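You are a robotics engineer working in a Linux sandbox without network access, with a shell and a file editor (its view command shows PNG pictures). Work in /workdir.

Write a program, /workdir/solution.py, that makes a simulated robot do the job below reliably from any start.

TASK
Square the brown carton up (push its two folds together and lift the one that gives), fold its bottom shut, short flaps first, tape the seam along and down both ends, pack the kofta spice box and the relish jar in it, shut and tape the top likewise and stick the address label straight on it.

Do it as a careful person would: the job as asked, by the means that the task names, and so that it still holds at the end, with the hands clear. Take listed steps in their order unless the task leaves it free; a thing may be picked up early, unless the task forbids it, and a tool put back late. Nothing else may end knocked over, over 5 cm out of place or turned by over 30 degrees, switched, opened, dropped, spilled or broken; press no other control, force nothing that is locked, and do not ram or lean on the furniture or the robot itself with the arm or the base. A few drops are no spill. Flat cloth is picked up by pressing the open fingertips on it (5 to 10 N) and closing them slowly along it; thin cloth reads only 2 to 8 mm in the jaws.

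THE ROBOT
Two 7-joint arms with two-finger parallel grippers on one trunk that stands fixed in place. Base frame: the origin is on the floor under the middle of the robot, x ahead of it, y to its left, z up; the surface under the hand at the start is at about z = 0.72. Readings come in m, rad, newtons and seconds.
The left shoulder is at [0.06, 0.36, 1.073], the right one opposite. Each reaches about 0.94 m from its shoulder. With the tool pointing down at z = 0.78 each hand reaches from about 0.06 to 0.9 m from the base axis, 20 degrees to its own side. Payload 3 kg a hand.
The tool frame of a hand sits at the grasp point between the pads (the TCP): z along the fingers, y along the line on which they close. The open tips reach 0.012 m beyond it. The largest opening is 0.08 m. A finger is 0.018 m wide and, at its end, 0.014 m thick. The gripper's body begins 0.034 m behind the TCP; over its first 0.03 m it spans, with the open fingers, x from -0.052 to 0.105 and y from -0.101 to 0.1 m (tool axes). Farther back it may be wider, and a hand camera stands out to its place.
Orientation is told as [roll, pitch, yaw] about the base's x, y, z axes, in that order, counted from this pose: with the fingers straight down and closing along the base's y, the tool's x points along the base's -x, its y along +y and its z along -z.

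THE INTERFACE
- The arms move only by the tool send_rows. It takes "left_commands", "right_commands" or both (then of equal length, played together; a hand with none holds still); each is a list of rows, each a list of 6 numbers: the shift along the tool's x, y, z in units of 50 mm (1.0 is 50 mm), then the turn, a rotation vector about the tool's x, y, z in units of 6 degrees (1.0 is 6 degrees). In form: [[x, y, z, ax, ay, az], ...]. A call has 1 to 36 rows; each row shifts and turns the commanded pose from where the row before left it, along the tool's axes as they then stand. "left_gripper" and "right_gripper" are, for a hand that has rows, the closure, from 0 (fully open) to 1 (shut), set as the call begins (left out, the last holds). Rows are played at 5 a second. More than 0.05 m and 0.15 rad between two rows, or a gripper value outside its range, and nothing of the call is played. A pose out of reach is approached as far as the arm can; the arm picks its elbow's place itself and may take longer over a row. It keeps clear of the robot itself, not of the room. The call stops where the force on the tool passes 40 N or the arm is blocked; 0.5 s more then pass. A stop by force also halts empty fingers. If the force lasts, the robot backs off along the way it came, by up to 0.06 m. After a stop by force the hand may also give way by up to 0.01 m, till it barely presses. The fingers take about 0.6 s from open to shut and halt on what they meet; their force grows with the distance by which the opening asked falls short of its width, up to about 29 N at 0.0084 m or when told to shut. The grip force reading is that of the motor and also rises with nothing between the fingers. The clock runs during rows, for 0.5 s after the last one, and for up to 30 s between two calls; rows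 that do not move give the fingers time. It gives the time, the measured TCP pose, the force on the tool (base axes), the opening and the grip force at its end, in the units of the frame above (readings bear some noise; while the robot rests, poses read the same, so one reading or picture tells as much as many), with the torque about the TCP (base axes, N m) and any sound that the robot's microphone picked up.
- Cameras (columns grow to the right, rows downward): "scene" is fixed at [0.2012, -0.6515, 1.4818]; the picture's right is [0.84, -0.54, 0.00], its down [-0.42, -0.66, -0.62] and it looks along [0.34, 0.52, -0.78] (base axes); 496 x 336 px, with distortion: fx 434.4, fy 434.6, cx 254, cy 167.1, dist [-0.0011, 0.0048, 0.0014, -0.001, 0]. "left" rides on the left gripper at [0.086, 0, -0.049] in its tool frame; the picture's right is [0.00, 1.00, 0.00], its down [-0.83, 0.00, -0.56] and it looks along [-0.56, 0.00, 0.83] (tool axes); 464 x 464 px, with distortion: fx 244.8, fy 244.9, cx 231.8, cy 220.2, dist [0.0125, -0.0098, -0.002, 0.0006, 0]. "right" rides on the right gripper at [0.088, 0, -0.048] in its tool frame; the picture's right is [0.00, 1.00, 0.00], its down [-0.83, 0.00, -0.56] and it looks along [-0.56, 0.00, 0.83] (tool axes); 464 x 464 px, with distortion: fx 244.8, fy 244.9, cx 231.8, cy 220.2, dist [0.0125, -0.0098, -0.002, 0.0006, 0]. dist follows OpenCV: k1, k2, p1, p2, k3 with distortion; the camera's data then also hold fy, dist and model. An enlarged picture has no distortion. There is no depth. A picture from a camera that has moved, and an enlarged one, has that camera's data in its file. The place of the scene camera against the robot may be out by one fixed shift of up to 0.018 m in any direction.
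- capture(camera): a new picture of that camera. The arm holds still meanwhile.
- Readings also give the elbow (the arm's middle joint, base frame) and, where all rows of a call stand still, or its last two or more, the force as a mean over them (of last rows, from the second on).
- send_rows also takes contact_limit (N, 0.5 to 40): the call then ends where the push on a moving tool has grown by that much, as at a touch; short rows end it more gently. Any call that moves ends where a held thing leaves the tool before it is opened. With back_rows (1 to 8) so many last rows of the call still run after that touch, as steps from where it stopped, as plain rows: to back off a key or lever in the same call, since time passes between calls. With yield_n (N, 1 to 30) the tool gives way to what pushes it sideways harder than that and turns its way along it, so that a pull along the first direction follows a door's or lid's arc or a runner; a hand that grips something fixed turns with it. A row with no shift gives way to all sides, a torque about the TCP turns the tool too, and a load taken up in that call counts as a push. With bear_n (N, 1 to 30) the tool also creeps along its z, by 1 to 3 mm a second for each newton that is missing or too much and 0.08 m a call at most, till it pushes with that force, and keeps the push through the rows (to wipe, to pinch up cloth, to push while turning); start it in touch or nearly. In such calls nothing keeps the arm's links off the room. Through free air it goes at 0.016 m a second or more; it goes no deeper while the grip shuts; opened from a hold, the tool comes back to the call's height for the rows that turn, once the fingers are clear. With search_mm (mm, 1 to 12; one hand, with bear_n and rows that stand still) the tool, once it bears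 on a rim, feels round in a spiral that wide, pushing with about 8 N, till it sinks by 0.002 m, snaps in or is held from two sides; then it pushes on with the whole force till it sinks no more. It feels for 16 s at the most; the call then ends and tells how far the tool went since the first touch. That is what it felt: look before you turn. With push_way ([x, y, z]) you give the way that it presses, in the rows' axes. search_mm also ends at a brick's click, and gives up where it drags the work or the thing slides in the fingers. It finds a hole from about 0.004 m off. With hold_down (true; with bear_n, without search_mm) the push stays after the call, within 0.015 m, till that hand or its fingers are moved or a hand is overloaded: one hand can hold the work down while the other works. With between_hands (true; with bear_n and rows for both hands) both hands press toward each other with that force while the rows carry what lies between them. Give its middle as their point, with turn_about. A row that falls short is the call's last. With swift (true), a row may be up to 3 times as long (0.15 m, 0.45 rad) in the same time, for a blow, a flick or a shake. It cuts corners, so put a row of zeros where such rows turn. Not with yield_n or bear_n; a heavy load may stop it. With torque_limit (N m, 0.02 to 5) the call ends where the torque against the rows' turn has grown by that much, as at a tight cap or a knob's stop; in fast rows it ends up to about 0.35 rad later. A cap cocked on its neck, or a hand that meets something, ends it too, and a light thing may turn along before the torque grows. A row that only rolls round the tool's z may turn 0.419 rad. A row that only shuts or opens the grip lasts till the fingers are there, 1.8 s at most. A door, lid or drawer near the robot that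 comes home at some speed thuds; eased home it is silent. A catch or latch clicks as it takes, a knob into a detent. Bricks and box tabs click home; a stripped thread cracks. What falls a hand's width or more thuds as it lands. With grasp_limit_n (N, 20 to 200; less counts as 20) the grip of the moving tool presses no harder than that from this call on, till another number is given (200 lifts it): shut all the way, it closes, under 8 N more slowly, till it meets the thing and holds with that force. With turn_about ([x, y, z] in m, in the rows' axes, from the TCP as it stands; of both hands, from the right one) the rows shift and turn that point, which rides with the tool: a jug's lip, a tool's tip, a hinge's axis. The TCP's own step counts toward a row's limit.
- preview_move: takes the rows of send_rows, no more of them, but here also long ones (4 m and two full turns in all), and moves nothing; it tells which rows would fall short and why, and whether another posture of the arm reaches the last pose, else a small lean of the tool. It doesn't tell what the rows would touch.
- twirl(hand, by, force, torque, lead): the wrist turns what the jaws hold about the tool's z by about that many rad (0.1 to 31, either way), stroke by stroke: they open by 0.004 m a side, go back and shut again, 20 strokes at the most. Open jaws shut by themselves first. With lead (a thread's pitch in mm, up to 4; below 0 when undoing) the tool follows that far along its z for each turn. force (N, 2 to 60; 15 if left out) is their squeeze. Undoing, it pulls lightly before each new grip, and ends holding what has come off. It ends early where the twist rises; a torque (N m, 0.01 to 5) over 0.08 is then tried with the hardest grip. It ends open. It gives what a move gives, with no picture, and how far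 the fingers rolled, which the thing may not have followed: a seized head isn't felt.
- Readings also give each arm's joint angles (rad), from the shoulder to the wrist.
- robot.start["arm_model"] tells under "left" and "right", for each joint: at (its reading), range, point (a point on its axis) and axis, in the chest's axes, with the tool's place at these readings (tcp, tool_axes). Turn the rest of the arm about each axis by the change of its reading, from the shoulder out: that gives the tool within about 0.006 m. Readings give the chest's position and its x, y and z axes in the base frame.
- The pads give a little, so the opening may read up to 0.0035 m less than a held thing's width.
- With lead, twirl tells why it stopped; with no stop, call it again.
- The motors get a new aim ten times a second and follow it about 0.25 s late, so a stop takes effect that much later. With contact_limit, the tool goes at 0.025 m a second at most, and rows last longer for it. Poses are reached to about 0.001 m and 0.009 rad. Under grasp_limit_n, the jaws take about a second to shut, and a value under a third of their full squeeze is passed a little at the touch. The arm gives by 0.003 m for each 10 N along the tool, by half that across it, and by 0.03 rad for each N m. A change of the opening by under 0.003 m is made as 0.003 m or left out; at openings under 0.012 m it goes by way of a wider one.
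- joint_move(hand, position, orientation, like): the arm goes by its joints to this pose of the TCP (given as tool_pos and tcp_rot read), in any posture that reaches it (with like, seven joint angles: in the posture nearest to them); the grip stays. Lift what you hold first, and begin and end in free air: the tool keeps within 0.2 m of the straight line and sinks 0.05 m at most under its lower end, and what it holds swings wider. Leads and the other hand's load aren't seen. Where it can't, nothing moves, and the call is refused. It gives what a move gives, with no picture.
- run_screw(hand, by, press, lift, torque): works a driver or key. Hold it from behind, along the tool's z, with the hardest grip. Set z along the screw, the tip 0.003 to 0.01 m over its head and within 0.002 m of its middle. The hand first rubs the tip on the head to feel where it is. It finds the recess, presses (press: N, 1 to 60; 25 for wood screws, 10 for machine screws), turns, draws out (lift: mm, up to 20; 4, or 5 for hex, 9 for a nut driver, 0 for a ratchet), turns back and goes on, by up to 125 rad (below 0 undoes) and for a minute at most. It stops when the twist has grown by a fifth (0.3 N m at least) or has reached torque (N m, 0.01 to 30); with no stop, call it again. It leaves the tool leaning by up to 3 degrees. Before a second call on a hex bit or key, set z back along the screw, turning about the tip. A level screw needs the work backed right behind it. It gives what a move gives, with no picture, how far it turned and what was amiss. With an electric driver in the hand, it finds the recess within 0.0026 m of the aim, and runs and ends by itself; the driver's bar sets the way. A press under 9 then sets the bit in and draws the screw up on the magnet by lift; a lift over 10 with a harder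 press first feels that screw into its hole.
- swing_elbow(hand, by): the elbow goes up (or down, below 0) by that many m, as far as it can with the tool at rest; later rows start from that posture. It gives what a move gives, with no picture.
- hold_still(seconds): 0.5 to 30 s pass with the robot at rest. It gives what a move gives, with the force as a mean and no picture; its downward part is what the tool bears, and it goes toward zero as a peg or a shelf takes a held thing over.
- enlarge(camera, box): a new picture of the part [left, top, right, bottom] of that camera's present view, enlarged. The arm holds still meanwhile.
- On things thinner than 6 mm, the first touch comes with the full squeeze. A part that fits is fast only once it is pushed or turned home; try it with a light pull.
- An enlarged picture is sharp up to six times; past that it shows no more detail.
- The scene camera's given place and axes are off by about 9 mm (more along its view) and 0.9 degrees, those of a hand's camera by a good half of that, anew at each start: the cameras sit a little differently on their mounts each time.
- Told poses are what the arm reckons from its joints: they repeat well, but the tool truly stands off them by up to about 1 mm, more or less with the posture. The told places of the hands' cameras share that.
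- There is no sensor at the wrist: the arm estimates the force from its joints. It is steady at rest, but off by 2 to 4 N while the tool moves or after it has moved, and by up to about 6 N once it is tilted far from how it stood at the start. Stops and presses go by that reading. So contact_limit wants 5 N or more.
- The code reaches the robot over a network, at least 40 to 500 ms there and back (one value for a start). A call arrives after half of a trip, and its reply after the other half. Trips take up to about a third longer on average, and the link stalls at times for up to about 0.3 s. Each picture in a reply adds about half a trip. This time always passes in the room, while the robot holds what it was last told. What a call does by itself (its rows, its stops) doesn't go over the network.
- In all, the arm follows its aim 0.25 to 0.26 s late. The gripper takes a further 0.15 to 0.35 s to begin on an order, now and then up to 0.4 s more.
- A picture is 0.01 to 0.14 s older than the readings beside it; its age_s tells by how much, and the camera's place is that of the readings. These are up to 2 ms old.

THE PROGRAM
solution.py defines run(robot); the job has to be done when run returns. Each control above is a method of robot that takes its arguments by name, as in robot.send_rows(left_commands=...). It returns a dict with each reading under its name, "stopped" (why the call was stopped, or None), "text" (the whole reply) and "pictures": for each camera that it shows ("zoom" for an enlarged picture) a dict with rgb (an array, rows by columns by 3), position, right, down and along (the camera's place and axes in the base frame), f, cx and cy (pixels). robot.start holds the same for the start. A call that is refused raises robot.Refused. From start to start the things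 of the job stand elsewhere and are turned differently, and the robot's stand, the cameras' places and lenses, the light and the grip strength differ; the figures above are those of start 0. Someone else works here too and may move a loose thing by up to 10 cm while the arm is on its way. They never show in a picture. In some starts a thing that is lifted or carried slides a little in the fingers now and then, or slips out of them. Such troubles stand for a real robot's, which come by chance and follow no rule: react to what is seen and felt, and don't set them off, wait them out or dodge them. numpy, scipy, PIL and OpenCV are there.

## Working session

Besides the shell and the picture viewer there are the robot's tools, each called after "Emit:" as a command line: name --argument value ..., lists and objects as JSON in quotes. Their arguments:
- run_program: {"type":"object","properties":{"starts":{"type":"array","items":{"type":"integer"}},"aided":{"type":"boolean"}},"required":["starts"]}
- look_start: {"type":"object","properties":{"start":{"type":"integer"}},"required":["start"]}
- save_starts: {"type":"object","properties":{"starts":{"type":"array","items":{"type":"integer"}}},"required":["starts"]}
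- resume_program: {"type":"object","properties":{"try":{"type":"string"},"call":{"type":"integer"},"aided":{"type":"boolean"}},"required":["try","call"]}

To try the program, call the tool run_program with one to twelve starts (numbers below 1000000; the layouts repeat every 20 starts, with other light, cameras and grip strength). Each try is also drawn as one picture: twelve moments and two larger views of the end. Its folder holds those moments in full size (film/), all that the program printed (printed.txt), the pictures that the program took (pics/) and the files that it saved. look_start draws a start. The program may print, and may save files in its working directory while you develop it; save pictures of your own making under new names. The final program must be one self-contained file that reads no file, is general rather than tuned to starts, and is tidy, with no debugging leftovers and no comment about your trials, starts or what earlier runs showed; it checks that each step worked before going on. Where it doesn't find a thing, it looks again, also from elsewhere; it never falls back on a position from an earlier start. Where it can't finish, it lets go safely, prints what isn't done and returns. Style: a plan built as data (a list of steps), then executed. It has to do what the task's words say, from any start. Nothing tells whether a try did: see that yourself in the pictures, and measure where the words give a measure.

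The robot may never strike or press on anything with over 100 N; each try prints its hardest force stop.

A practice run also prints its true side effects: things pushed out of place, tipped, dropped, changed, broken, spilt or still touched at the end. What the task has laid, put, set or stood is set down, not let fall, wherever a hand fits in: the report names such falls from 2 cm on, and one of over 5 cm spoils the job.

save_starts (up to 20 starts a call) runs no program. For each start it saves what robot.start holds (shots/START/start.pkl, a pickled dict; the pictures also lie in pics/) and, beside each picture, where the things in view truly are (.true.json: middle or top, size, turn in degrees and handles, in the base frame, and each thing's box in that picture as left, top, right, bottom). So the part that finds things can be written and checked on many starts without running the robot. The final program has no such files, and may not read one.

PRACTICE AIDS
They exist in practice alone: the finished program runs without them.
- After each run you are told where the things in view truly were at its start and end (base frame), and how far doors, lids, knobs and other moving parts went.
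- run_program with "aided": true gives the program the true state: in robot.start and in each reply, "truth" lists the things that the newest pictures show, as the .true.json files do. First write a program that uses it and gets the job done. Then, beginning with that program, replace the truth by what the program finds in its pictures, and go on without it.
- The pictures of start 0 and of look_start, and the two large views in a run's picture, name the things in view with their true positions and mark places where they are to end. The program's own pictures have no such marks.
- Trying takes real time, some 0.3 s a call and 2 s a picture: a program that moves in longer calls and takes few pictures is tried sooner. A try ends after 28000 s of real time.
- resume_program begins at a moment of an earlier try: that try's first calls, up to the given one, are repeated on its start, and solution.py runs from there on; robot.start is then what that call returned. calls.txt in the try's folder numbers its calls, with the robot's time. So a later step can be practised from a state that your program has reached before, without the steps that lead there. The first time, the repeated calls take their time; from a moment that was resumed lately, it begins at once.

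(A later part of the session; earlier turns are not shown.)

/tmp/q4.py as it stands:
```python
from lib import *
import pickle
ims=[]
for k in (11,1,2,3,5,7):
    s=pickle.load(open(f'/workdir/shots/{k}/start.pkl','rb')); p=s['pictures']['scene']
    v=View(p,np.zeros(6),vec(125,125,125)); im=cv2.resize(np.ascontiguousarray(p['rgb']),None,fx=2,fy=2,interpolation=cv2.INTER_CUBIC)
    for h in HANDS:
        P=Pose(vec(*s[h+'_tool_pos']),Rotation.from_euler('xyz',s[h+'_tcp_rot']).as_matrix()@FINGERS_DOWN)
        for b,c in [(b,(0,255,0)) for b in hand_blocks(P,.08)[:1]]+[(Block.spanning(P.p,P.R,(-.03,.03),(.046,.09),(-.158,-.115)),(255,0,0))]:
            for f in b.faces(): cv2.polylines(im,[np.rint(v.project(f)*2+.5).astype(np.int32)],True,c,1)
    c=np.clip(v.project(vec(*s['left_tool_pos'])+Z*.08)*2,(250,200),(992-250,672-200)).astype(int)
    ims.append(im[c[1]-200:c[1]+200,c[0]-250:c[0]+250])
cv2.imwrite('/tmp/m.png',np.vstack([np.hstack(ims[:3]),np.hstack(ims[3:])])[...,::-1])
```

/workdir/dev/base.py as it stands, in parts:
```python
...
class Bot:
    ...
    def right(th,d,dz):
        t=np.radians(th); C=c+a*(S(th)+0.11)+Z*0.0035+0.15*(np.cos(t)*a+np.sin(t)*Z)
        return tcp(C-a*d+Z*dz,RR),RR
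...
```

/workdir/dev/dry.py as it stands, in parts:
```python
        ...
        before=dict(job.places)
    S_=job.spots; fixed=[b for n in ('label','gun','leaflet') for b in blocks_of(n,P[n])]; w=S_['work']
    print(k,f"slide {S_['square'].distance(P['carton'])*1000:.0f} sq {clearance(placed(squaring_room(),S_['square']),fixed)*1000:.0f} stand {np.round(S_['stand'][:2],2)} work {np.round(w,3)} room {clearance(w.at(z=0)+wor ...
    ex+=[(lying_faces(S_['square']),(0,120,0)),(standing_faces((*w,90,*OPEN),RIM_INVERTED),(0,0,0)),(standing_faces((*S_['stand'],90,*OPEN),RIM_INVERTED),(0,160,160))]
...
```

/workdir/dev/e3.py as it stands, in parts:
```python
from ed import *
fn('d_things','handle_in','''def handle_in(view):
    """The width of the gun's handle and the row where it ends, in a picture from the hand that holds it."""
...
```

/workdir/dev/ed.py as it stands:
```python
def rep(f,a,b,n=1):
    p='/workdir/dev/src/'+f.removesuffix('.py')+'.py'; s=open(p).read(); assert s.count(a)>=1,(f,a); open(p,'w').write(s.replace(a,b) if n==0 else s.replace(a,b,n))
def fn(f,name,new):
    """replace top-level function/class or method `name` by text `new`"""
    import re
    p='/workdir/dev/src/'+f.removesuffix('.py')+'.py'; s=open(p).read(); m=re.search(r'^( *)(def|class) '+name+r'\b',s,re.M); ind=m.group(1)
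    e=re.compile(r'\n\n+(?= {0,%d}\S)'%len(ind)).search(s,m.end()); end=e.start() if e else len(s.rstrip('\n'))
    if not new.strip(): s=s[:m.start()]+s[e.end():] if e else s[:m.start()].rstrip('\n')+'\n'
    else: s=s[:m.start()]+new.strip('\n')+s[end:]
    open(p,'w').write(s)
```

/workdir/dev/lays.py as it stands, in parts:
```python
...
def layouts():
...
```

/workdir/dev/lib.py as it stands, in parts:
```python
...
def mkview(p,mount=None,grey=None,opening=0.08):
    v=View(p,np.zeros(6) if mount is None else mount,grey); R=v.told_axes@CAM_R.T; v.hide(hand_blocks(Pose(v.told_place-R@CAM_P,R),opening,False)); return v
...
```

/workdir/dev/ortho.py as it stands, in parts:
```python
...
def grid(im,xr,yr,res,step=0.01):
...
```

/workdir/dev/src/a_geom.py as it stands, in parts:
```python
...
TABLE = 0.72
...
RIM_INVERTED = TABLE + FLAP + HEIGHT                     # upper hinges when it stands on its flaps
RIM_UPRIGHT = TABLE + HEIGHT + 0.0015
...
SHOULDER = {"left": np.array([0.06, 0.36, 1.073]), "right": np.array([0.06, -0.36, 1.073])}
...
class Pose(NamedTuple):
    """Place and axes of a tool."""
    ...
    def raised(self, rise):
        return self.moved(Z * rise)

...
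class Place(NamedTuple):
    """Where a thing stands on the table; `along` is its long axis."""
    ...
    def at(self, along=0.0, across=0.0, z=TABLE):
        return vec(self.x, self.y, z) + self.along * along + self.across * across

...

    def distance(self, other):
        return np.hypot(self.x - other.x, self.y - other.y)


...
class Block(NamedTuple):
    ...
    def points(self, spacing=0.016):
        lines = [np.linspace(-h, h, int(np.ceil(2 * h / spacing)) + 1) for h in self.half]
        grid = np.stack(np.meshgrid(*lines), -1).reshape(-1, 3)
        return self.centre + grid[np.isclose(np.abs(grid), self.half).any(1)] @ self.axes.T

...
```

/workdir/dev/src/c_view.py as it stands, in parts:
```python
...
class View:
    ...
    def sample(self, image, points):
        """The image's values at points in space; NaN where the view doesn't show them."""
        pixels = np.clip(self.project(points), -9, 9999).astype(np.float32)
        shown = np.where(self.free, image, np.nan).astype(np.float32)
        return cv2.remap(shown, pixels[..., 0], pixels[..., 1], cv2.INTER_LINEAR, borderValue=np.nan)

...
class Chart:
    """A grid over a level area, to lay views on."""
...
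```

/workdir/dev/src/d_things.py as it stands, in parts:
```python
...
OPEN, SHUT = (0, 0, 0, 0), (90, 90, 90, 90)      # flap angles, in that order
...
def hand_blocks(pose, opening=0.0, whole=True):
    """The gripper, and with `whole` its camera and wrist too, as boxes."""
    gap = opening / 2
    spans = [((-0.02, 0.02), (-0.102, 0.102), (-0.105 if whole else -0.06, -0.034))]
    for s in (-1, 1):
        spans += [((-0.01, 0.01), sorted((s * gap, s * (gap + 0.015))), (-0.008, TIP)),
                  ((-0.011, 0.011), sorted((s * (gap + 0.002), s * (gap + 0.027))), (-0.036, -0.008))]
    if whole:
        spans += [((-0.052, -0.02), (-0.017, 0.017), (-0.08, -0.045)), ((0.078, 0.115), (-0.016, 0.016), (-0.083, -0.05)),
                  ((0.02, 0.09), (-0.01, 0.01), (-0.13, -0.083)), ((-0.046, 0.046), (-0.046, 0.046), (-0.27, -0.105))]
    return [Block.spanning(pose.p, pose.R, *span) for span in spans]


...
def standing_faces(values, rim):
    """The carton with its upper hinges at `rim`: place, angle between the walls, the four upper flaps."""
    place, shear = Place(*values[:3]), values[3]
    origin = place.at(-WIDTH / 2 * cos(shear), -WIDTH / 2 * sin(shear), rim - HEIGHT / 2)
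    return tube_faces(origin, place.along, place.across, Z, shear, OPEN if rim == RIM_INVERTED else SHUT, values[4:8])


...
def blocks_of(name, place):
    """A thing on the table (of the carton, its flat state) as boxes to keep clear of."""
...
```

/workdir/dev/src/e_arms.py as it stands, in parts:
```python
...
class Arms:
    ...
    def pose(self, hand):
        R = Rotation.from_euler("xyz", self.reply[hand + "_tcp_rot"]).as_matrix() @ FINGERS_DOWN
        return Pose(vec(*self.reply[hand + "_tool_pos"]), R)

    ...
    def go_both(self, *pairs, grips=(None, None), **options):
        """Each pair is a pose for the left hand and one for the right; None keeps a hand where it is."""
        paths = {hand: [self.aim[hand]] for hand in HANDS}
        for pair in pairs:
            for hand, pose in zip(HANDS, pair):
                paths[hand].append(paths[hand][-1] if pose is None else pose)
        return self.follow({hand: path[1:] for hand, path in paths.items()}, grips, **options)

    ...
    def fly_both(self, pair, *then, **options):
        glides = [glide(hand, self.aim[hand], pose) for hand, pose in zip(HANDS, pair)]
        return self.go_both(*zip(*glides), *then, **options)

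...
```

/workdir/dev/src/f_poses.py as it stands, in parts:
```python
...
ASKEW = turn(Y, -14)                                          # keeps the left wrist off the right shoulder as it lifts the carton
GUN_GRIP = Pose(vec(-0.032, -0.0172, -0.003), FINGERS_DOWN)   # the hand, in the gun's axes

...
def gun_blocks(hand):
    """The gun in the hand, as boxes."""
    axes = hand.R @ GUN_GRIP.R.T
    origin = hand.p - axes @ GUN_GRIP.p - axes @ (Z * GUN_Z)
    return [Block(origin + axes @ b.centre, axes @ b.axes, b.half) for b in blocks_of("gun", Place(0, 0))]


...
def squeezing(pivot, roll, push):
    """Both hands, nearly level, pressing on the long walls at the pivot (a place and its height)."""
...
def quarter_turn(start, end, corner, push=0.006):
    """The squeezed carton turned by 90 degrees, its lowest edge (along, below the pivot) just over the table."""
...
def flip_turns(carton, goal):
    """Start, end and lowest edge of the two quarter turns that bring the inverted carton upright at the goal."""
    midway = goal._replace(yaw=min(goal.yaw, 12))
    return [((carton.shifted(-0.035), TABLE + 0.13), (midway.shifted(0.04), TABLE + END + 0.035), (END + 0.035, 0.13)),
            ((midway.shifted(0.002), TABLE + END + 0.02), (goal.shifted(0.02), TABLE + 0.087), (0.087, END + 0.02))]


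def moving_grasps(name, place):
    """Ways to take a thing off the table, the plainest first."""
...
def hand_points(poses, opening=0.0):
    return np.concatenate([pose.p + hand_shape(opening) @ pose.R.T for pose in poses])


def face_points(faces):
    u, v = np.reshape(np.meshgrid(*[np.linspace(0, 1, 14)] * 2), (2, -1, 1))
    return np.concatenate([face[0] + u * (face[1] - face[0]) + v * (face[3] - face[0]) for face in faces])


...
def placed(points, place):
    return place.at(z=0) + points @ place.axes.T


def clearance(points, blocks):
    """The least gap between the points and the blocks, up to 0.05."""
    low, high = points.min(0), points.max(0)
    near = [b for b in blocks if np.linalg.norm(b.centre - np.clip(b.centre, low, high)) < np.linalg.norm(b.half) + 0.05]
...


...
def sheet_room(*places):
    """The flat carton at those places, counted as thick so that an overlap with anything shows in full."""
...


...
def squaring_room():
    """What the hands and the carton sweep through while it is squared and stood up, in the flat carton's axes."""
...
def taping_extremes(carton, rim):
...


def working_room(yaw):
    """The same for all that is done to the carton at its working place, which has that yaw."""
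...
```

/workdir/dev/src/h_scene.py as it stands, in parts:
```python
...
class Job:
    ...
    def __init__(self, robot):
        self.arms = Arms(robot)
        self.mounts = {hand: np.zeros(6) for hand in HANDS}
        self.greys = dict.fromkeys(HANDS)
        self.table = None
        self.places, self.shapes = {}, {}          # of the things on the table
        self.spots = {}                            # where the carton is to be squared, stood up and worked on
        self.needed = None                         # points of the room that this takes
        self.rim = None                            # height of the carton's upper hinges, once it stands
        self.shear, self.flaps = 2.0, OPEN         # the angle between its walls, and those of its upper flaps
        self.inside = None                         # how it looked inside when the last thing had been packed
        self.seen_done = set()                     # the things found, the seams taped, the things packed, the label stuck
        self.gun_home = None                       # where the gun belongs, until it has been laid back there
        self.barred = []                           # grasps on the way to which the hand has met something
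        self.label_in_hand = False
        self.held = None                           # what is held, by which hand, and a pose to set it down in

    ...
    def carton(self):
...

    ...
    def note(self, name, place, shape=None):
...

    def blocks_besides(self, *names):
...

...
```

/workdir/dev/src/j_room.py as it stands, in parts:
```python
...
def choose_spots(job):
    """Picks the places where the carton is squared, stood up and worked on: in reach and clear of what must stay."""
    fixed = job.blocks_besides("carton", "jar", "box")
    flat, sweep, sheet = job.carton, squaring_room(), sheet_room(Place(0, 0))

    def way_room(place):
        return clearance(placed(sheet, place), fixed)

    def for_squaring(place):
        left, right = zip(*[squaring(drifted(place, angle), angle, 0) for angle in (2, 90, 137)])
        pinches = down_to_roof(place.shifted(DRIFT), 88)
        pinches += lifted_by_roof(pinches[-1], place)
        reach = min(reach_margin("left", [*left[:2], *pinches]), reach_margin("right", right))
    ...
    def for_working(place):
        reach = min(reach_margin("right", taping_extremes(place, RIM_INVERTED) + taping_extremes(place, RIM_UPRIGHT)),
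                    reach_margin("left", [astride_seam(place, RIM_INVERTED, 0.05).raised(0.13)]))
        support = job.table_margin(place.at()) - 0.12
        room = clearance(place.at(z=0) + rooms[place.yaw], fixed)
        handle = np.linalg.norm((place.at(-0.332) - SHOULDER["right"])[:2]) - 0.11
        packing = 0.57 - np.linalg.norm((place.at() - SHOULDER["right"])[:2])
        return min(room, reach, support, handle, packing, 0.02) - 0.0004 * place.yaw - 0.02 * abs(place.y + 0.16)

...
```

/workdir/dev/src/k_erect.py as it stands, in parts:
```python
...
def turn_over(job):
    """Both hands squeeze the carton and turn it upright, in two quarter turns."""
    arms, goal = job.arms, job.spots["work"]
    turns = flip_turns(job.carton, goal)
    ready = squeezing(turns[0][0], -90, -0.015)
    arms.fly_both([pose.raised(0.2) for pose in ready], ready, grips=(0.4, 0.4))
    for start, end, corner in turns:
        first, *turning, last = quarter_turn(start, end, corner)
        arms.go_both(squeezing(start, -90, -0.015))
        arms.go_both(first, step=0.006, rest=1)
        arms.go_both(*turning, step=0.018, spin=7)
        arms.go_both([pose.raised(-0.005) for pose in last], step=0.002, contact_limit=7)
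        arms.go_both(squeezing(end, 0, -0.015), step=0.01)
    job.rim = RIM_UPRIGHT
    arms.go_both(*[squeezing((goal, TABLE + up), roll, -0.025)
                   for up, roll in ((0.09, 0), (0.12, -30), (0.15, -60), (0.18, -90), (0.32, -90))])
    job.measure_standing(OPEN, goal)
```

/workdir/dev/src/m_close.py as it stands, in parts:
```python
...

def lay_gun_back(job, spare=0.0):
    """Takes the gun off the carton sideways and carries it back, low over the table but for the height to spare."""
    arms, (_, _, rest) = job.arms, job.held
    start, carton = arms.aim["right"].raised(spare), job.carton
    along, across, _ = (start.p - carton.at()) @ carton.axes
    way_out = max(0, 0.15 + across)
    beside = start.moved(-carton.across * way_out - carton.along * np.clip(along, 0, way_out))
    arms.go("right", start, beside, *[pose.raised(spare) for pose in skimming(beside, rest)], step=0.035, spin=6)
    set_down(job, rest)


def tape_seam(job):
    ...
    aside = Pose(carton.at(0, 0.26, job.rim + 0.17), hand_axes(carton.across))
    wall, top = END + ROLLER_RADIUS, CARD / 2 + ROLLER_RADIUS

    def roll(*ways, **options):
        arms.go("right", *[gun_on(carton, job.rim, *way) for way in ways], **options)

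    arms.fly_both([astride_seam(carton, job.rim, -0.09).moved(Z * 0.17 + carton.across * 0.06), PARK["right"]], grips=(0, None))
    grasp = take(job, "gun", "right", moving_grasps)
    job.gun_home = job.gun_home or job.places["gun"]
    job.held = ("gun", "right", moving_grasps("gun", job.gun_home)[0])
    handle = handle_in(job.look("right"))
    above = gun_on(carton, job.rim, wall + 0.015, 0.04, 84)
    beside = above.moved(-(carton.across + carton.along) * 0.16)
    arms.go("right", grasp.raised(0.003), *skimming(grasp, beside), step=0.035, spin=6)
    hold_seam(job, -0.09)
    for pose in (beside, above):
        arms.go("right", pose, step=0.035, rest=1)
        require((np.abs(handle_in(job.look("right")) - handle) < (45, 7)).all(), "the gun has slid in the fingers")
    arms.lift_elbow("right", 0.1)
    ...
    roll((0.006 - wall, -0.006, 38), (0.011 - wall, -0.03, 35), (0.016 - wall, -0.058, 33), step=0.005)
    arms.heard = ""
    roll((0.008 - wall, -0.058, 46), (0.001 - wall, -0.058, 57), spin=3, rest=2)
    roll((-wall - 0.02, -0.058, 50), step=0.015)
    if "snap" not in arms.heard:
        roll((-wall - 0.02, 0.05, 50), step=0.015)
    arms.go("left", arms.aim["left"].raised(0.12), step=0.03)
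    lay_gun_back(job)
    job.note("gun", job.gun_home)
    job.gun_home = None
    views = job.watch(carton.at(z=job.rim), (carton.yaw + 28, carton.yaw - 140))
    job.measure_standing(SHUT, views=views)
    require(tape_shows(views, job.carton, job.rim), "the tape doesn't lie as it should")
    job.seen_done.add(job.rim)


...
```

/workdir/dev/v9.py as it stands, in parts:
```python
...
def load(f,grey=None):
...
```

View /tmp/m.png

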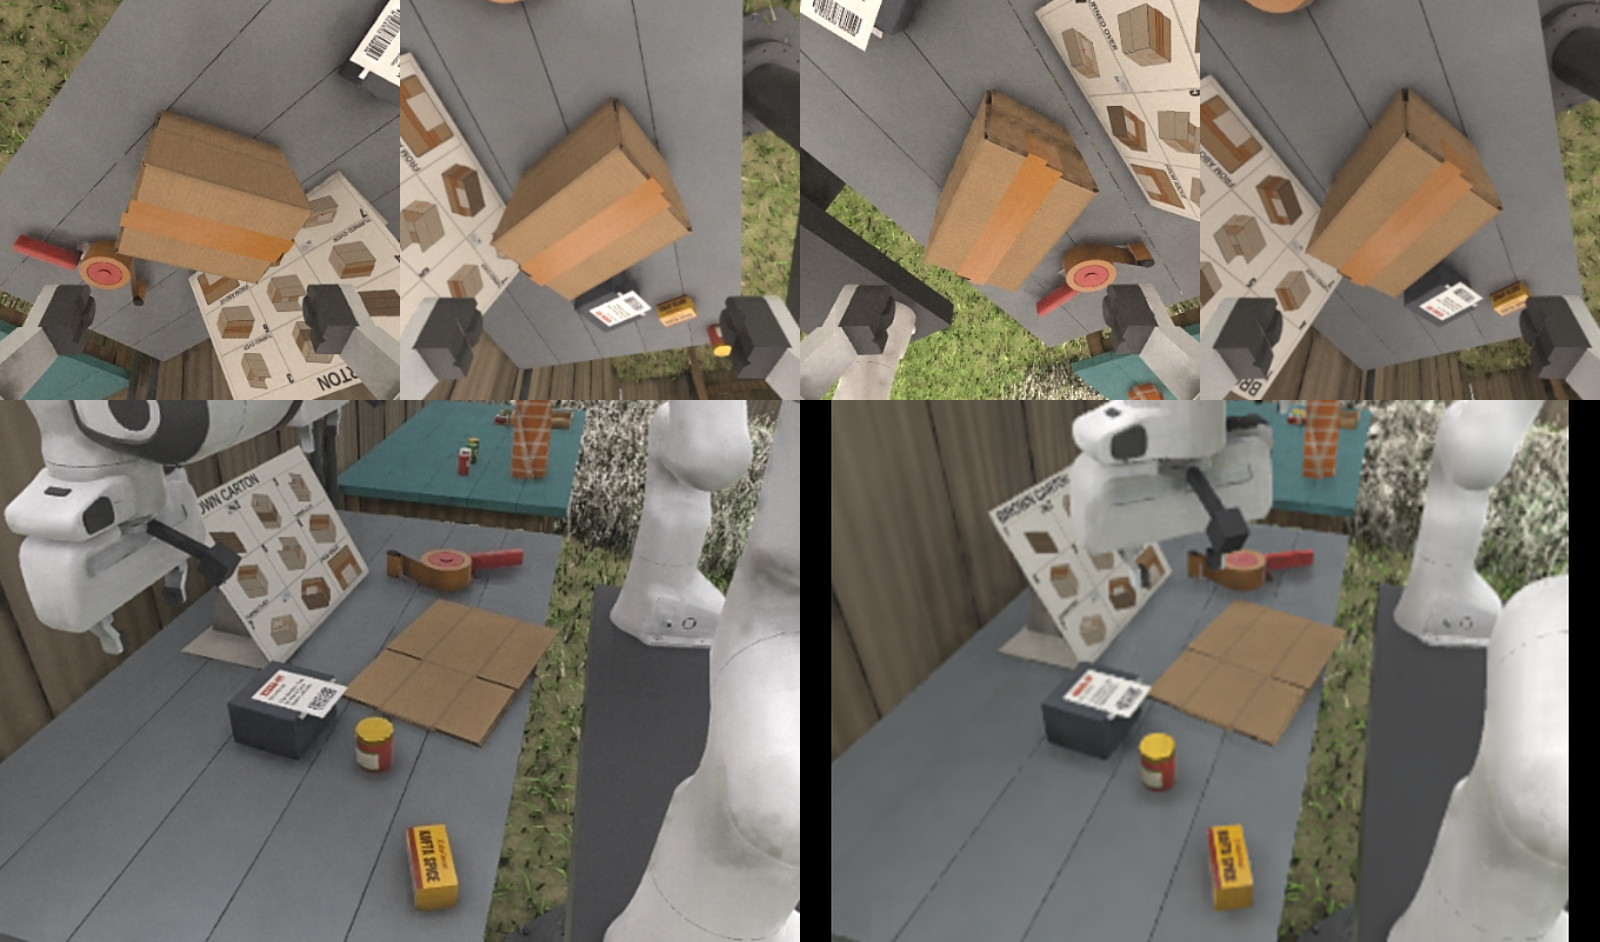

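```bash
cd /workdir/dev && PYTHONPATH=.:$PYTHONPATH python /tmp/q4.py && cp /tmp/m.png /tmp/m2.png
```

```text
(no output)
```

View /tmp/m2.png

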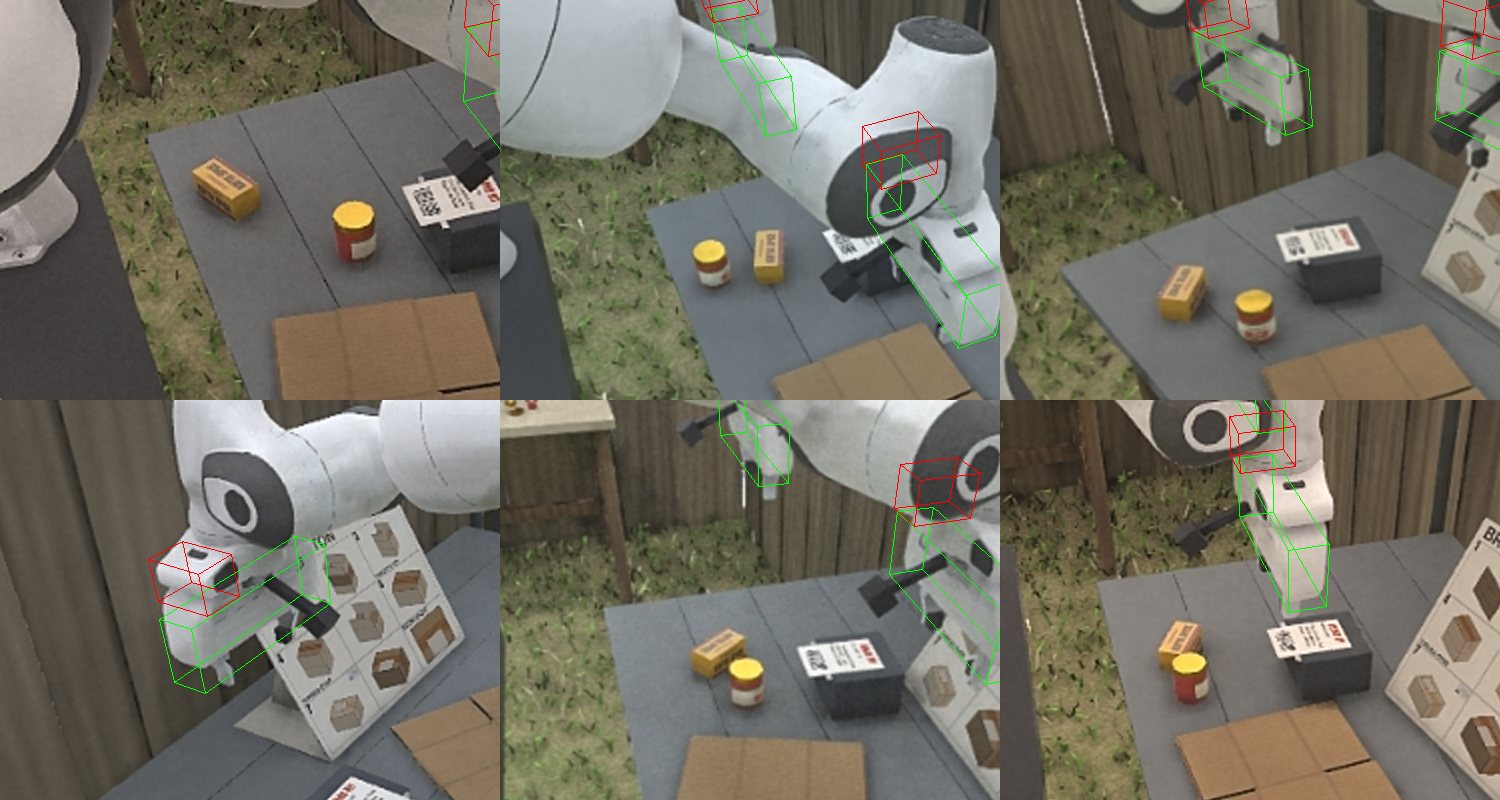

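```bash
cd /workdir/dev && export PYTHONPATH=.:$PYTHONPATH && (python dry.py nokin > /tmp/dry_before.txt 2>&1; cat > /tmp/e.py <<'E'
from ed import *
rep('d_things','''                  ((0.02, 0.09), (-0.01, 0.01), (-0.13, -0.083)), ((-0.046, 0.046), (-0.046, 0.046), (-0.27, -0.105))]''',
'''                  ((0.02, 0.09), (-0.01, 0.01), (-0.13, -0.083)), ((-0.046, 0.046), (-0.046, 0.046), (-0.27, -0.105)),
                  ((-0.03, 0.03), (-0.095, 0.095), (-0.158, -0.105))]''')
E
python /tmp/e.py; python dry.py nokin > /tmp/dry_after.txt 2>&1; diff <(sed 's/ cpu.*//' /tmp/dry_before.txt) <(sed 's/ cpu.*//' /tmp/dry_after.txt) | cut -c1-200; cut -c1-220 /tmp/dry_after.txt)
```

```text
3,6c3,6
< 2 slide 76 sq 18 stand [ 0.48 -0.16] work [ 0.49 -0.16 30.  ] room 25 reach 30 moves 1 pushed 20 t=767s
< 3 slide 47 sq 12 stand [ 0.5  -0.18] work [ 0.52 -0.19 20.  ] room 20 reach 22 moves 1 pushed 0 t=744s
< 4 slide 64 sq 16 stand [ 0.5  -0.18] work [ 0.49 -0.19 25.  ] room 25 reach 22 moves 1 pushed 58 t=763s
< 5 slide 21 sq 15 stand [ 0.54 -0.12] work [ 0.55 -0.13 30.  ] room 20 reach 24 moves 1 pushed 0 t=756s
---
> 2 slide 76 sq 18 stand [ 0.48 -0.14] work [ 0.48  -0.145 30.   ] room 25 reach 26 moves 1 pushed 20 t=767s
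> 3 slide 47 sq 12 stand [ 0.5  -0.16] work [ 0.5  -0.16 25.  ] room 24 reach 22 moves 2 pushed 0 t=774s
> 4 slide 64 sq 16 stand [ 0.5  -0.18] work [ 0.49 -0.19 25.  ] room 25 reach 22 moves 2 pushed 58 t=792s
> 5 slide 21 sq 15 stand [ 0.54 -0.12] work [ 0.54  -0.115 30.   ] room 20 reach 28 moves 1 pushed 0 t=754s
8,16c8,16
< 7 slide 138 sq 16 stand [ 0.46 -0.24] work [ 0.47  -0.235 30.   ] room 20 reach 35 moves 2 pushed 67 t=801s
< 8 slide 91 sq 10 stand [ 0.48 -0.18] work [ 0.48 -0.19 30.  ] room 14 reach 32 moves 0 pushed 40 t=737s
< 9 slide 34 sq 17 stand [ 0.58 -0.1 ] work [ 0.56  -0.145 15.   ] room 21 reach 19 moves 1 pushed 0 t=736s
< 10 slide 75 sq 16 stand [ 0.56 -0.14] work [ 0.55 -0.16 20.  ] room 22 reach 24 moves 2 pushed 0 t=765s
< 11 slide 47 sq 19 stand [ 0.46 -0.16] work [ 0.46 -0.16 30.  ] room 5 reach 11 moves 2 pushed 50 t=794s
< 12 slide 42 sq 50 stand [ 0.58 -0.1 ] work [ 0.56  -0.145 15.   ] room 29 reach 19 moves 2 pushed 50 t=785s
< 13 slide 21 sq 15 stand [ 0.52 -0.16] work [ 0.54  -0.175 25.   ] room 20 reach 29 moves 1 pushed 0 t=748s
< 14 slide 81 sq 30 stand [ 0.52 -0.16] work [ 0.53 -0.16 20.  ] room 28 reach 23 moves 1 pushed 0 t=742s
< 15 slide 0 sq 16 stand [ 0.58 -0.1 ] work [ 0.56  -0.145 15.   ] room 38 reach 19 moves 2 pushed 0 t=748s
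---
> 7 slide 138 sq 16 stand [ 0.46 -0.24] work [ 0.47  -0.205 30.   ] room 7 reach 33 moves 2 pushed 72 t=796s
> 8 slide 91 sq 10 stand [ 0.48 -0.14] work [ 0.46  -0.145 30.   ] room 7 reach 7 moves 0 pushed 40 t=735s
> 9 slide 34 sq 17 stand [ 0.58 -0.1 ] work [ 0.56  -0.145 15.   ] room 21 reach 19 moves 1 pushed 0 t=739s
> 10 slide 75 sq 16 stand [ 0.56 -0.14] work [ 0.55 -0.16 20.  ] room 22 reach 24 moves 2 pushed 0 t=767s
> 11 slide 47 sq 19 stand [ 0.48 -0.12] work [ 0.49 -0.13 25.  ] room -2 reach 5 moves 2 pushed 0 t=777s
> 12 slide 42 sq 50 stand [ 0.58 -0.1 ] work [ 0.56  -0.145 15.   ] room 29 reach 19 moves 2 pushed 50 t=786s
> 13 slide 21 sq 15 stand [ 0.48 -0.14] work [ 0.49  -0.145 30.   ] room 23 reach 28 moves 1 pushed 20 t=762s
> 14 slide 81 sq 30 stand [ 0.52 -0.16] work [ 0.53 -0.16 20.  ] room 28 reach 23 moves 2 pushed 0 t=765s
> 15 slide 0 sq 16 stand [ 0.58 -0.1 ] work [ 0.56  -0.145 15.   ] room 38 reach 19 moves 2 pushed 0 t=750s
18,19c18,19
< 17 slide 109 sq 15 stand [ 0.48 -0.16] work [ 0.48 -0.16 30.  ] room 23 reach 29 moves 2 pushed 30 t=790s
< 18 slide 182 sq 13 stand [ 0.58 -0.1 ] work [ 0.55 -0.16 20.  ] room 18 reach 24 moves 1 pushed 0 t=744s
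---
> 17 slide 109 sq 15 stand [ 0.48 -0.16] work [ 0.48 -0.13 30.  ] room 22 reach 22 moves 2 pushed 36 t=800s
> 18 slide 182 sq 13 stand [ 0.58 -0.1 ] work [ 0.55 -0.16 20.  ] room 18 reach 24 moves 3 pushed 0 t=791s
0 slide 30 sq 15 stand [ 0.52 -0.16] work [ 0.52 -0.19 20.  ] room 29 reach 22 moves 1 pushed 0 t=749s cpu 6 
1 slide 75 sq 16 stand [ 0.52 -0.16] work [ 0.52 -0.19 20.  ] room 22 reach 22 moves 2 pushed 0 t=770s cpu 6 
2 slide 76 sq 18 stand [ 0.48 -0.14] work [ 0.48  -0.145 30.   ] room 25 reach 26 moves 1 pushed 20 t=767s cpu 8 
3 slide 47 sq 12 stand [ 0.5  -0.16] work [ 0.5  -0.16 25.  ] room 24 reach 22 moves 2 pushed 0 t=774s cpu 8 
4 slide 64 sq 16 stand [ 0.5  -0.18] work [ 0.49 -0.19 25.  ] room 25 reach 22 moves 2 pushed 58 t=792s cpu 7 
5 slide 21 sq 15 stand [ 0.54 -0.12] work [ 0.54  -0.115 30.   ] room 20 reach 28 moves 1 pushed 0 t=754s cpu 5 
6 slide 75 sq 16 stand [ 0.58 -0.1 ] work [ 0.55 -0.16 20.  ] room 20 reach 24 moves 1 pushed 0 t=746s cpu 5 
7 slide 138 sq 16 stand [ 0.46 -0.24] work [ 0.47  -0.205 30.   ] room 7 reach 33 moves 2 pushed 72 t=796s cpu 7 
8 slide 91 sq 10 stand [ 0.48 -0.14] work [ 0.46  -0.145 30.   ] room 7 reach 7 moves 0 pushed 40 t=735s cpu 7 
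9 slide 34 sq 17 stand [ 0.58 -0.1 ] work [ 0.56  -0.145 15.   ] room 21 reach 19 moves 1 pushed 0 t=739s cpu 7 
10 slide 75 sq 16 stand [ 0.56 -0.14] work [ 0.55 -0.16 20.  ] room 22 reach 24 moves 2 pushed 0 t=767s cpu 7 
11 slide 47 sq 19 stand [ 0.48 -0.12] work [ 0.49 -0.13 25.  ] room -2 reach 5 moves 2 pushed 0 t=777s cpu 9 
12 slide 42 sq 50 stand [ 0.58 -0.1 ] work [ 0.56  -0.145 15.   ] room 29 reach 19 moves 2 pushed 50 t=786s cpu 7 
13 slide 21 sq 15 stand [ 0.48 -0.14] work [ 0.49  -0.145 30.   ] room 23 reach 28 moves 1 pushed 20 t=762s cpu 8 
14 slide 81 sq 30 stand [ 0.52 -0.16] work [ 0.53 -0.16 20.  ] room 28 reach 23 moves 2 pushed 0 t=765s cpu 8 
15 slide 0 sq 16 stand [ 0.58 -0.1 ] work [ 0.56  -0.145 15.   ] room 38 reach 19 moves 2 pushed 0 t=750s cpu 7 
16 slide 30 sq 16 stand [ 0.6 -0.1] work [ 0.58  -0.145 20.   ] room 10 reach 23 moves 2 pushed 0 t=770s cpu 8 
17 slide 109 sq 15 stand [ 0.48 -0.16] work [ 0.48 -0.13 30.  ] room 22 reach 22 moves 2 pushed 36 t=800s cpu 10 
18 slide 182 sq 13 stand [ 0.58 -0.1 ] work [ 0.55 -0.16 20.  ] room 18 reach 24 moves 3 pushed 0 t=791s cpu 9 
19 slide 45 sq 20 stand [ 0.52 -0.16] work [ 0.52 -0.19 20.  ] room 26 reach 22 moves 1 pushed 0 t=741s cpu 7 
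```

```bash
cd /workdir/dev && export PYTHONPATH=.:$PYTHONPATH && cat > /tmp/e.py <<'E'
from ed import *
rep('a_geom','''    def distance(self, other):
        return np.hypot(self.x - other.x''','''    def rightward(self, way):
        return self._replace(y=self.y - way)

    def distance(self, other):
        return np.hypot(self.x - other.x''')
rep('f_poses','''GUN_GRIP = Pose(''','''GUN_ASIDE = (0.0, 0.02, 0.04)                                 # how far the gun may give way while the carton is turned over
GUN_GRIP = Pose(''')
rep('h_scene','''        self.gun_home = None                       # where the gun belongs, until it has been laid back there
''','''        self.gun_home = None                       # where the gun belongs, until it has been laid back
        self.gun_aside = 0.0                       # how far to the right of there it was last laid
''')
rep('j_room','''    flat, sweep, sheet = job.carton, squaring_room(), sheet_room(Place(0, 0))
''','''    lasting = job.blocks_besides("carton", "jar", "box", "gun") + blocks_of("gun", job.places["gun"].rightward(max(GUN_ASIDE)))
    flat, sweep, sheet = job.carton, squaring_room(), sheet_room(Place(0, 0))
''')
rep('j_room','room = clearance(place.at(z=0) + rooms[place.yaw], fixed)','room = clearance(place.at(z=0) + rooms[place.yaw], lasting)')
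rep('m_close','''def lay_gun_back(''','''def way_to_give(job):
    """How far to the right of its home the gun is to lie, so that the hands can turn the carton over."""
    room = job.carton.at(z=0) + working_room(job.carton.yaw)
    return max(GUN_ASIDE, key=lambda way: min(clearance(room, blocks_of("gun", job.gun_home.rightward(way))), 0.025))


def lay_gun_back(''')
rep('m_close','''    job.gun_home = job.gun_home or job.places["gun"]
    job.held = ("gun", "right", moving_grasps("gun", job.gun_home)[0])
''','''    job.gun_home = job.gun_home or job.places["gun"].rightward(-job.gun_aside)
    job.gun_aside = way_to_give(job) if job.rim == RIM_INVERTED else 0.0
    resting = job.gun_home.rightward(job.gun_aside)
    job.held = ("gun", "right", moving_grasps("gun", resting)[0])
''')
rep('m_close','''    job.note("gun", job.gun_home)
''','''    job.note("gun", resting)
''')
rep('k_erect','''    arms.fly_both([pose.raised(0.2) for pose in ready], ready, grips=(0.4, 0.4))
    for start, end, corner in turns:
        first, *turning, last = quarter_turn(start, end, corner)
        arms.go_both(squeezing(start, -90, -0.015))
''','''    arms.fly_both([pose.raised(0.2) for pose in ready], [pose.raised(0.06) for pose in ready], grips=(0.4, 0.4))
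    for start, end, corner in turns:
        first, *turning, last = quarter_turn(start, end, corner)
        arms.go_both(squeezing(start, -90, -0.015), step=0.02)
''')
E
python /tmp/e.py; sed -i "s/fixed=\[b for n in ('label','gun','leaflet') for b in blocks_of(n,P\[n\])\]; w=/fixed=[b for n in ('label','gun','leaflet') for b in blocks_of(n,P[n])]; lasting=[b for n in ('label','gun','leaflet') for b in blocks_of(n,P[n].rightward(.04*(n=='gun')))]; w=/; s/working_room(w.yaw),fixed)/working_room(w.yaw),lasting)/" dry.py; python dry.py nokin > /tmp/dry_after.txt 2>&1; cut -c1-220 /tmp/dry_after.txt
```

```text
0 slide 30 sq 15 stand [ 0.52 -0.16] work [ 0.52 -0.19 20.  ] room 31 reach 22 moves 1 pushed 0 t=749s cpu 6 
1 slide 75 sq 16 stand [ 0.52 -0.16] work [ 0.52 -0.19 20.  ] room 22 reach 22 moves 2 pushed 0 t=770s cpu 8 
2 slide 76 sq 18 stand [ 0.5  -0.16] work [ 0.5  -0.16 25.  ] room 22 reach 22 moves 1 pushed 0 t=753s cpu 8 
3 slide 47 sq 12 stand [ 0.5  -0.16] work [ 0.5  -0.16 25.  ] room 24 reach 22 moves 2 pushed 0 t=774s cpu 9 
4 slide 64 sq 16 stand [ 0.5  -0.18] work [ 0.49 -0.19 25.  ] room 25 reach 22 moves 2 pushed 58 t=792s cpu 9 
5 slide 21 sq 15 stand [ 0.54 -0.12] work [ 0.55 -0.13 25.  ] room 20 reach 26 moves 1 pushed 0 t=756s cpu 8 
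6 slide 75 sq 16 stand [ 0.58 -0.1 ] work [ 0.55 -0.16 20.  ] room 33 reach 24 moves 1 pushed 0 t=746s cpu 7 
7 slide 138 sq 16 stand [ 0.46 -0.24] work [ 0.47  -0.235 30.   ] room 22 reach 35 moves 2 pushed 67 t=801s cpu 9 
8 slide 91 sq 10 stand [ 0.48 -0.18] work [ 0.47  -0.175 30.   ] room 15 reach 26 moves 0 pushed 50 t=735s cpu 7 
9 slide 34 sq 17 stand [ 0.58 -0.1 ] work [ 0.56  -0.145 15.   ] room 26 reach 19 moves 1 pushed 0 t=739s cpu 8 
10 slide 75 sq 16 stand [ 0.56 -0.14] work [ 0.55 -0.16 20.  ] room 22 reach 24 moves 2 pushed 0 t=767s cpu 8 
11 slide 47 sq 19 stand [ 0.46 -0.16] work [ 0.46 -0.16 30.  ] room 5 reach 11 moves 2 pushed 50 t=794s cpu 10 
12 slide 42 sq 50 stand [ 0.58 -0.1 ] work [ 0.56  -0.145 15.   ] room 29 reach 19 moves 2 pushed 50 t=786s cpu 7 
13 slide 21 sq 15 stand [ 0.5  -0.16] work [ 0.5  -0.16 25.  ] room 21 reach 22 moves 1 pushed 0 t=748s cpu 7 
14 slide 81 sq 30 stand [ 0.52 -0.16] work [ 0.53 -0.16 20.  ] room 28 reach 23 moves 2 pushed 0 t=765s cpu 8 
15 slide 0 sq 16 stand [ 0.58 -0.1 ] work [ 0.56  -0.145 15.   ] room 38 reach 19 moves 2 pushed 0 t=750s cpu 7 
16 slide 30 sq 16 stand [ 0.6 -0.1] work [ 0.58  -0.145 20.   ] room 16 reach 23 moves 2 pushed 0 t=770s cpu 8 
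17 slide 109 sq 15 stand [ 0.48 -0.16] work [ 0.48 -0.16 30.  ] room 24 reach 29 moves 2 pushed 30 t=790s cpu 10 
18 slide 182 sq 13 stand [ 0.58 -0.1 ] work [ 0.55 -0.16 20.  ] room 18 reach 24 moves 3 pushed 0 t=791s cpu 10 
19 slide 45 sq 20 stand [ 0.52 -0.16] work [ 0.52 -0.19 20.  ] room 26 reach 22 moves 1 pushed 0 t=741s cpu 8 
```

```bash
cd /workdir/dev && export PYTHONPATH=.:$PYTHONPATH && cat > /tmp/q5.py <<'E'
from lays import *
L=layouts()
for k,w in ((11,Place(.46,-.16,30)),(11,Place(.49,-.175,25)),(11,Place(.494,-.175,26)),(8,Place(.47,-.175,30)),(16,Place(.58,-.145,20)),(18,Place(.55,-.16,20))):
    P=L[k]; c=w
    hands=[pose for t in flip_turns(c,c) for pair in quarter_turn(*t,-0.015)[1::4] for pose in pair]; guns=taping_extremes(c,RIM_UPRIGHT)
    parts={'flipL':hand_points(hands[::2],.048),'flipR':hand_points(hands[1::2],.048),'gunhand':hand_points(guns,.022),'carton':face_points(standing_faces((*c,90,*OPEN),RIM_INVERTED)),'gun':np.concatenate([b.points() for p in guns for b in gun_blocks(p)])}
    s=''
    for n,bl in (('label',blocks_of('label',P['label'])),('leaflet',blocks_of('leaflet',P['leaflet'])),('gun0',blocks_of('gun',P['gun'])),('gun4',blocks_of('gun',P['gun'].rightward(.04)))):
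        s+=f' {n}: '+' '.join(f'{a}={clearance(p,bl)*1000:.0f}' for a,p in parts.items() if clearance(p,bl)<.025 and not (n.startswith('gun') and a.startswith('gun')))
    T=P['table']; print(k,w,s,'support',round(((w.at()-T.at())@T.axes)[0]-.12,3),'handle',round(np.linalg.norm((w.at(-0.332)-SHOULDER['right'])[:2])-.11,3))
import pickle
c,st=pickle.load(open('/workdir/runs/104_start211/state2.pkl','rb')); print(st['spots'],st['table'],L[11]['table'])
E
python /tmp/q5.py
```

```text
11 Place(x=0.46, y=-0.16, yaw=30)  label:  leaflet: flipR=5 gunhand=12 gun0: flipR=-10 gun4: flipR=7 support 0.09 handle 0.008
11 Place(x=0.49, y=-0.175, yaw=25)  label: flipL=9 leaflet: flipR=5 gunhand=-4 gun0: flipR=-10 gun4: flipR=-5 support 0.12 handle 0.027
11 Place(x=0.494, y=-0.175, yaw=26)  label: flipL=9 leaflet: flipR=-1 gunhand=-10 gun0: flipR=-9 gun4: flipR=-4 support 0.124 handle 0.031
8 Place(x=0.47, y=-0.175, yaw=30)  label: flipL=15 leaflet:  gun0: flipR=-10 gun4:  support 0.048 handle 0.014
16 Place(x=0.58, y=-0.145, yaw=20)  label:  leaflet:  gun0: flipR=10 gun4: flipR=16 support 0.01 handle 0.121
18 Place(x=0.55, y=-0.16, yaw=20)  label: flipL=18 leaflet:  gun0: flipR=19 gun4:  support 0.028 handle 0.088
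{'flat': ('Place', (np.float64(0.40309861791424173), np.float64(-0.06738871324027265), np.float64(-103.40813043480091))), 'corner': ('Place', (np.float64(0.3593251836915803), np.float64(-0.056953845902623694), np.float64(-103.40813043480091))), 'square': ('Place', (np.float64(0.3662817619166796), np.float64(-0.027771556420849407), np.float64(-91.40813043480091))), 'stand': ('Place', (np.float64(0.48000000000000004), np.float64(-0.18000000000000002), -90)), 'work': ('Place', (np.float64(0.48000000000000004), np.float64(-0.17499999999999993), 25))} ('Place', (np.float64(0.24999999999999997), np.float64(0.4940000000000012), np.float64(0.0))) Place(x=np.float64(0.24999999999999997), y=np.float64(0.4940000000000012), yaw=np.float64(0.0))
```

```bash
cd /workdir/dev && export PYTHONPATH=.:$PYTHONPATH && cat lays.py | head -30; cat v5.py | head -12; cat > /tmp/q6.py <<'E'
from lays import *
import json,os
L=layouts(); ims=[]
for s in range(200,220):
    d=glob.glob(f'/workdir/runs/10[23]_start{s}')[0]; P=L[s%20]
    fs=sorted([f for f in glob.glob(d+'/pics/*right.png') if not os.path.basename(f).startswith('000')])[:4]
    V=[]; g=None
    for f in fs:
        p=json.load(open(f[:-4]+'.json')); p['rgb']=cv2.imread(f)[...,::-1].copy(); v=mkview(p,None,g); g=v.grey; V.append(v)
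    T=P['table']; ch=Chart((.03,.4),(-1.7,-.6),.004); pts=placed(ch.grid,T)+Z*TABLE
    lay=np.array([v.sample(v.table,pts) for v in V]); prof=np.nansum(lay,(0,1))/np.maximum(np.isfinite(lay).sum((0,1)),1)
    ys=ch.grid[0,:,1]; e=ys[np.argmax(prof>.5)]; seen=ys[np.argmax(np.isfinite(lay).sum((0,1))>20)]
    gp=np.concatenate([b.points() for b in blocks_of('gun',P['gun'])]); q=(gp-T.at())@T.axes
    print(s%20,f'width {-e:.3f} seen to {-seen:.2f} gun margin right {q[:,1].min()-e:.3f} front {q[:,0].min():.3f}',np.round(P['gun'],2),np.round(T,2))
E
python /tmp/q6.py
```

```text
from lib import *
import json,os
EDGE={0:(.354,.398),1:(.354,.394),2:(.302,.398),3:(.306,.446),4:(.302,.346),5:(.354,.498),6:(.402,.446),7:(.302,.346),8:(.302,.446),9:(.406,.394),18:(.402,.394)}
def layouts():
    L={}
    for k in range(20):
        T={}
        for f in glob.glob(f'/workdir/shots/{k}/pics/*.true.json'):
            for x in json.load(open(f))['things']: T[x['name']]=x
        if k<10: T.update(pickle.load(open(f'/workdir/runs/052_start{k}/L3.pkl','rb'))[1])
        P={n:true_place(T,n) for n in ('carton','label','gun','leaflet','jar','box')}
        if k in EDGE: P['table']=Place(*EDGE[k])
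        for f in sorted([f for f in glob.glob('/workdir/runs/*_start*/state1.pkl') if f[14:17]>='075']):
            if int(f.split('_start')[1].split('/')[0])%20==k:
                for n,v in pickle.load(open(f,'rb'))[1]['places'].items():
                    if P.get(n) is None or n=='leaflet': P[n]=Place(*v[1])
                P['table']=Place(*pickle.load(open(f,'rb'))[1]['table'][1])
        if k==11 and not P['gun']: P['gun']=Place(.452,-.475,31)
        if k==6 and not P['leaflet']: P['leaflet']=Place(.83,-.25,0)
        P.setdefault('table',None)
        if P['table'] is None: P['table']=Place(round((P['carton'].x-.2)/.05)*.05+(.05 if k==11 else 0),.4)
        if P['gun'] is None: P['gun']=Place(P['carton'].x,-.62,15)
        if P['leaflet'] is None: P['leaflet']=Place(P['carton'].x+.22,-.25,0)
        L[k]=P
    return L
S=290
def px(p): return np.rint(np.stack([(0.55-p[...,1])*S,(1.05-p[...,0])*S],-1)*16).astype(np.int32)
def paint(P,extra=()):
    im=np.full((int(.85*S),int(1.35*S),3),235,np.uint8); t=P['table']
    cv2.fillConvexPoly(im,px(quad(t.at(),t.along*.9,-t.across*1.4)),(190,190,190),shift=4)
from lib import *
def loadv(path):
    d=pickle.load(open(path,'rb')); p=dict(d['p']); p['rgb']=cv2.imdecode(p['rgb'],-1)
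    v=View(p,d['mount'],d['grey']); v.free=np.unpackbits(d['free'])[:v.free.size].reshape(v.free.shape)>0; v.d=d; return v
if __name__=='__main__':
    ims=[]
    for a in sys.argv[3:]:
        v=loadv(glob.glob(f'/workdir/runs/{sys.argv[1]}*/v{a}*.pkl')[0]); im=draw(v,[],sc=float(sys.argv[2])); cv2.putText(im,a,(5,20),0,.6,(255,255,0)); ims.append(im)
    save(ims,min(len(ims),int(3/float(sys.argv[2]))))
0 width 1.308 seen to 1.29 gun margin right 0.151 front 0.095 [ 0.57 -0.65 35.  ] [0.35 0.39 0.  ]
1 width 1.288 seen to 1.29 gun margin right 0.234 front 0.010 [ 0.51 -0.61 10.  ] [0.35 0.39 0.  ]
2 width 1.296 seen to 1.28 gun margin right 0.332 front 0.079 [ 0.53 -0.51 12.  ] [0.3  0.39 0.  ]
3 width 1.276 seen to 1.33 gun margin right 0.224 front 0.012 [ 0.46 -0.56 10.  ] [0.3  0.44 0.  ]
4 width 1.256 seen to 1.23 gun margin right 0.242 front 0.068 [ 0.52 -0.61 13.  ] [0.3  0.35 0.  ]
5 width 1.284 seen to 1.39 gun margin right 0.266 front 0.083 [ 0.59 -0.47  4.  ] [0.35 0.49 0.  ]
6 width 1.292 seen to 1.35 gun margin right 0.236 front 0.012 [ 0.56 -0.56 10.  ] [0.4  0.45 0.  ]
7 width 1.264 seen to 1.24 gun margin right 0.300 front 0.022 [ 0.48 -0.56 11.  ] [0.3  0.35 0.5 ]
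8 width 1.296 seen to 1.33 gun margin right 0.301 front 0.041 [ 0.49 -0.5   8.  ] [0.3  0.45 0.  ]
9 width 1.304 seen to 1.30 gun margin right 0.250 front 0.055 [  0.62  -0.57 -12.  ] [0.41 0.39 0.  ]
10 width 1.280 seen to 1.26 gun margin right 0.226 front 0.011 [ 0.56 -0.65  9.59] [0.4  0.35 0.  ]
11 width 1.288 seen to 1.37 gun margin right 0.219 front 0.074 [ 0.45 -0.47 30.95] [0.25 0.49 0.  ]
12 width 1.276 seen to 1.26 gun margin right 0.187 front 0.104 [ 0.65 -0.69 11.14] [0.4  0.35 0.  ]
13 width 1.296 seen to 1.38 gun margin right 0.226 front 0.092 [ 0.54 -0.51 13.  ] [0.3 0.5 0. ]
14 width 1.268 seen to 1.25 gun margin right 0.148 front 0.057 [ 0.57 -0.7  -4.81] [0.35 0.35 0.  ]
15 width 1.280 seen to 1.26 gun margin right 0.154 front 0.122 [ 0.66 -0.68 28.  ] [0.4  0.35 0.  ]
16 width 1.292 seen to 1.37 gun margin right 0.252 front 0.130 [ 0.7  -0.49 34.  ] [0.45 0.44 0.  ]
17 width 1.296 seen to 1.33 gun margin right 0.296 front 0.039 [ 0.49 -0.5  10.  ] [0.3  0.45 0.  ]
18 width 1.304 seen to 1.30 gun margin right 0.226 front 0.067 [ 0.59 -0.57 34.37] [0.4  0.39 0.  ]
19 width 1.284 seen to 1.30 gun margin right 0.163 front 0.068 [ 0.58 -0.64 -8.43] [0.34 0.4  0.5 ]
```

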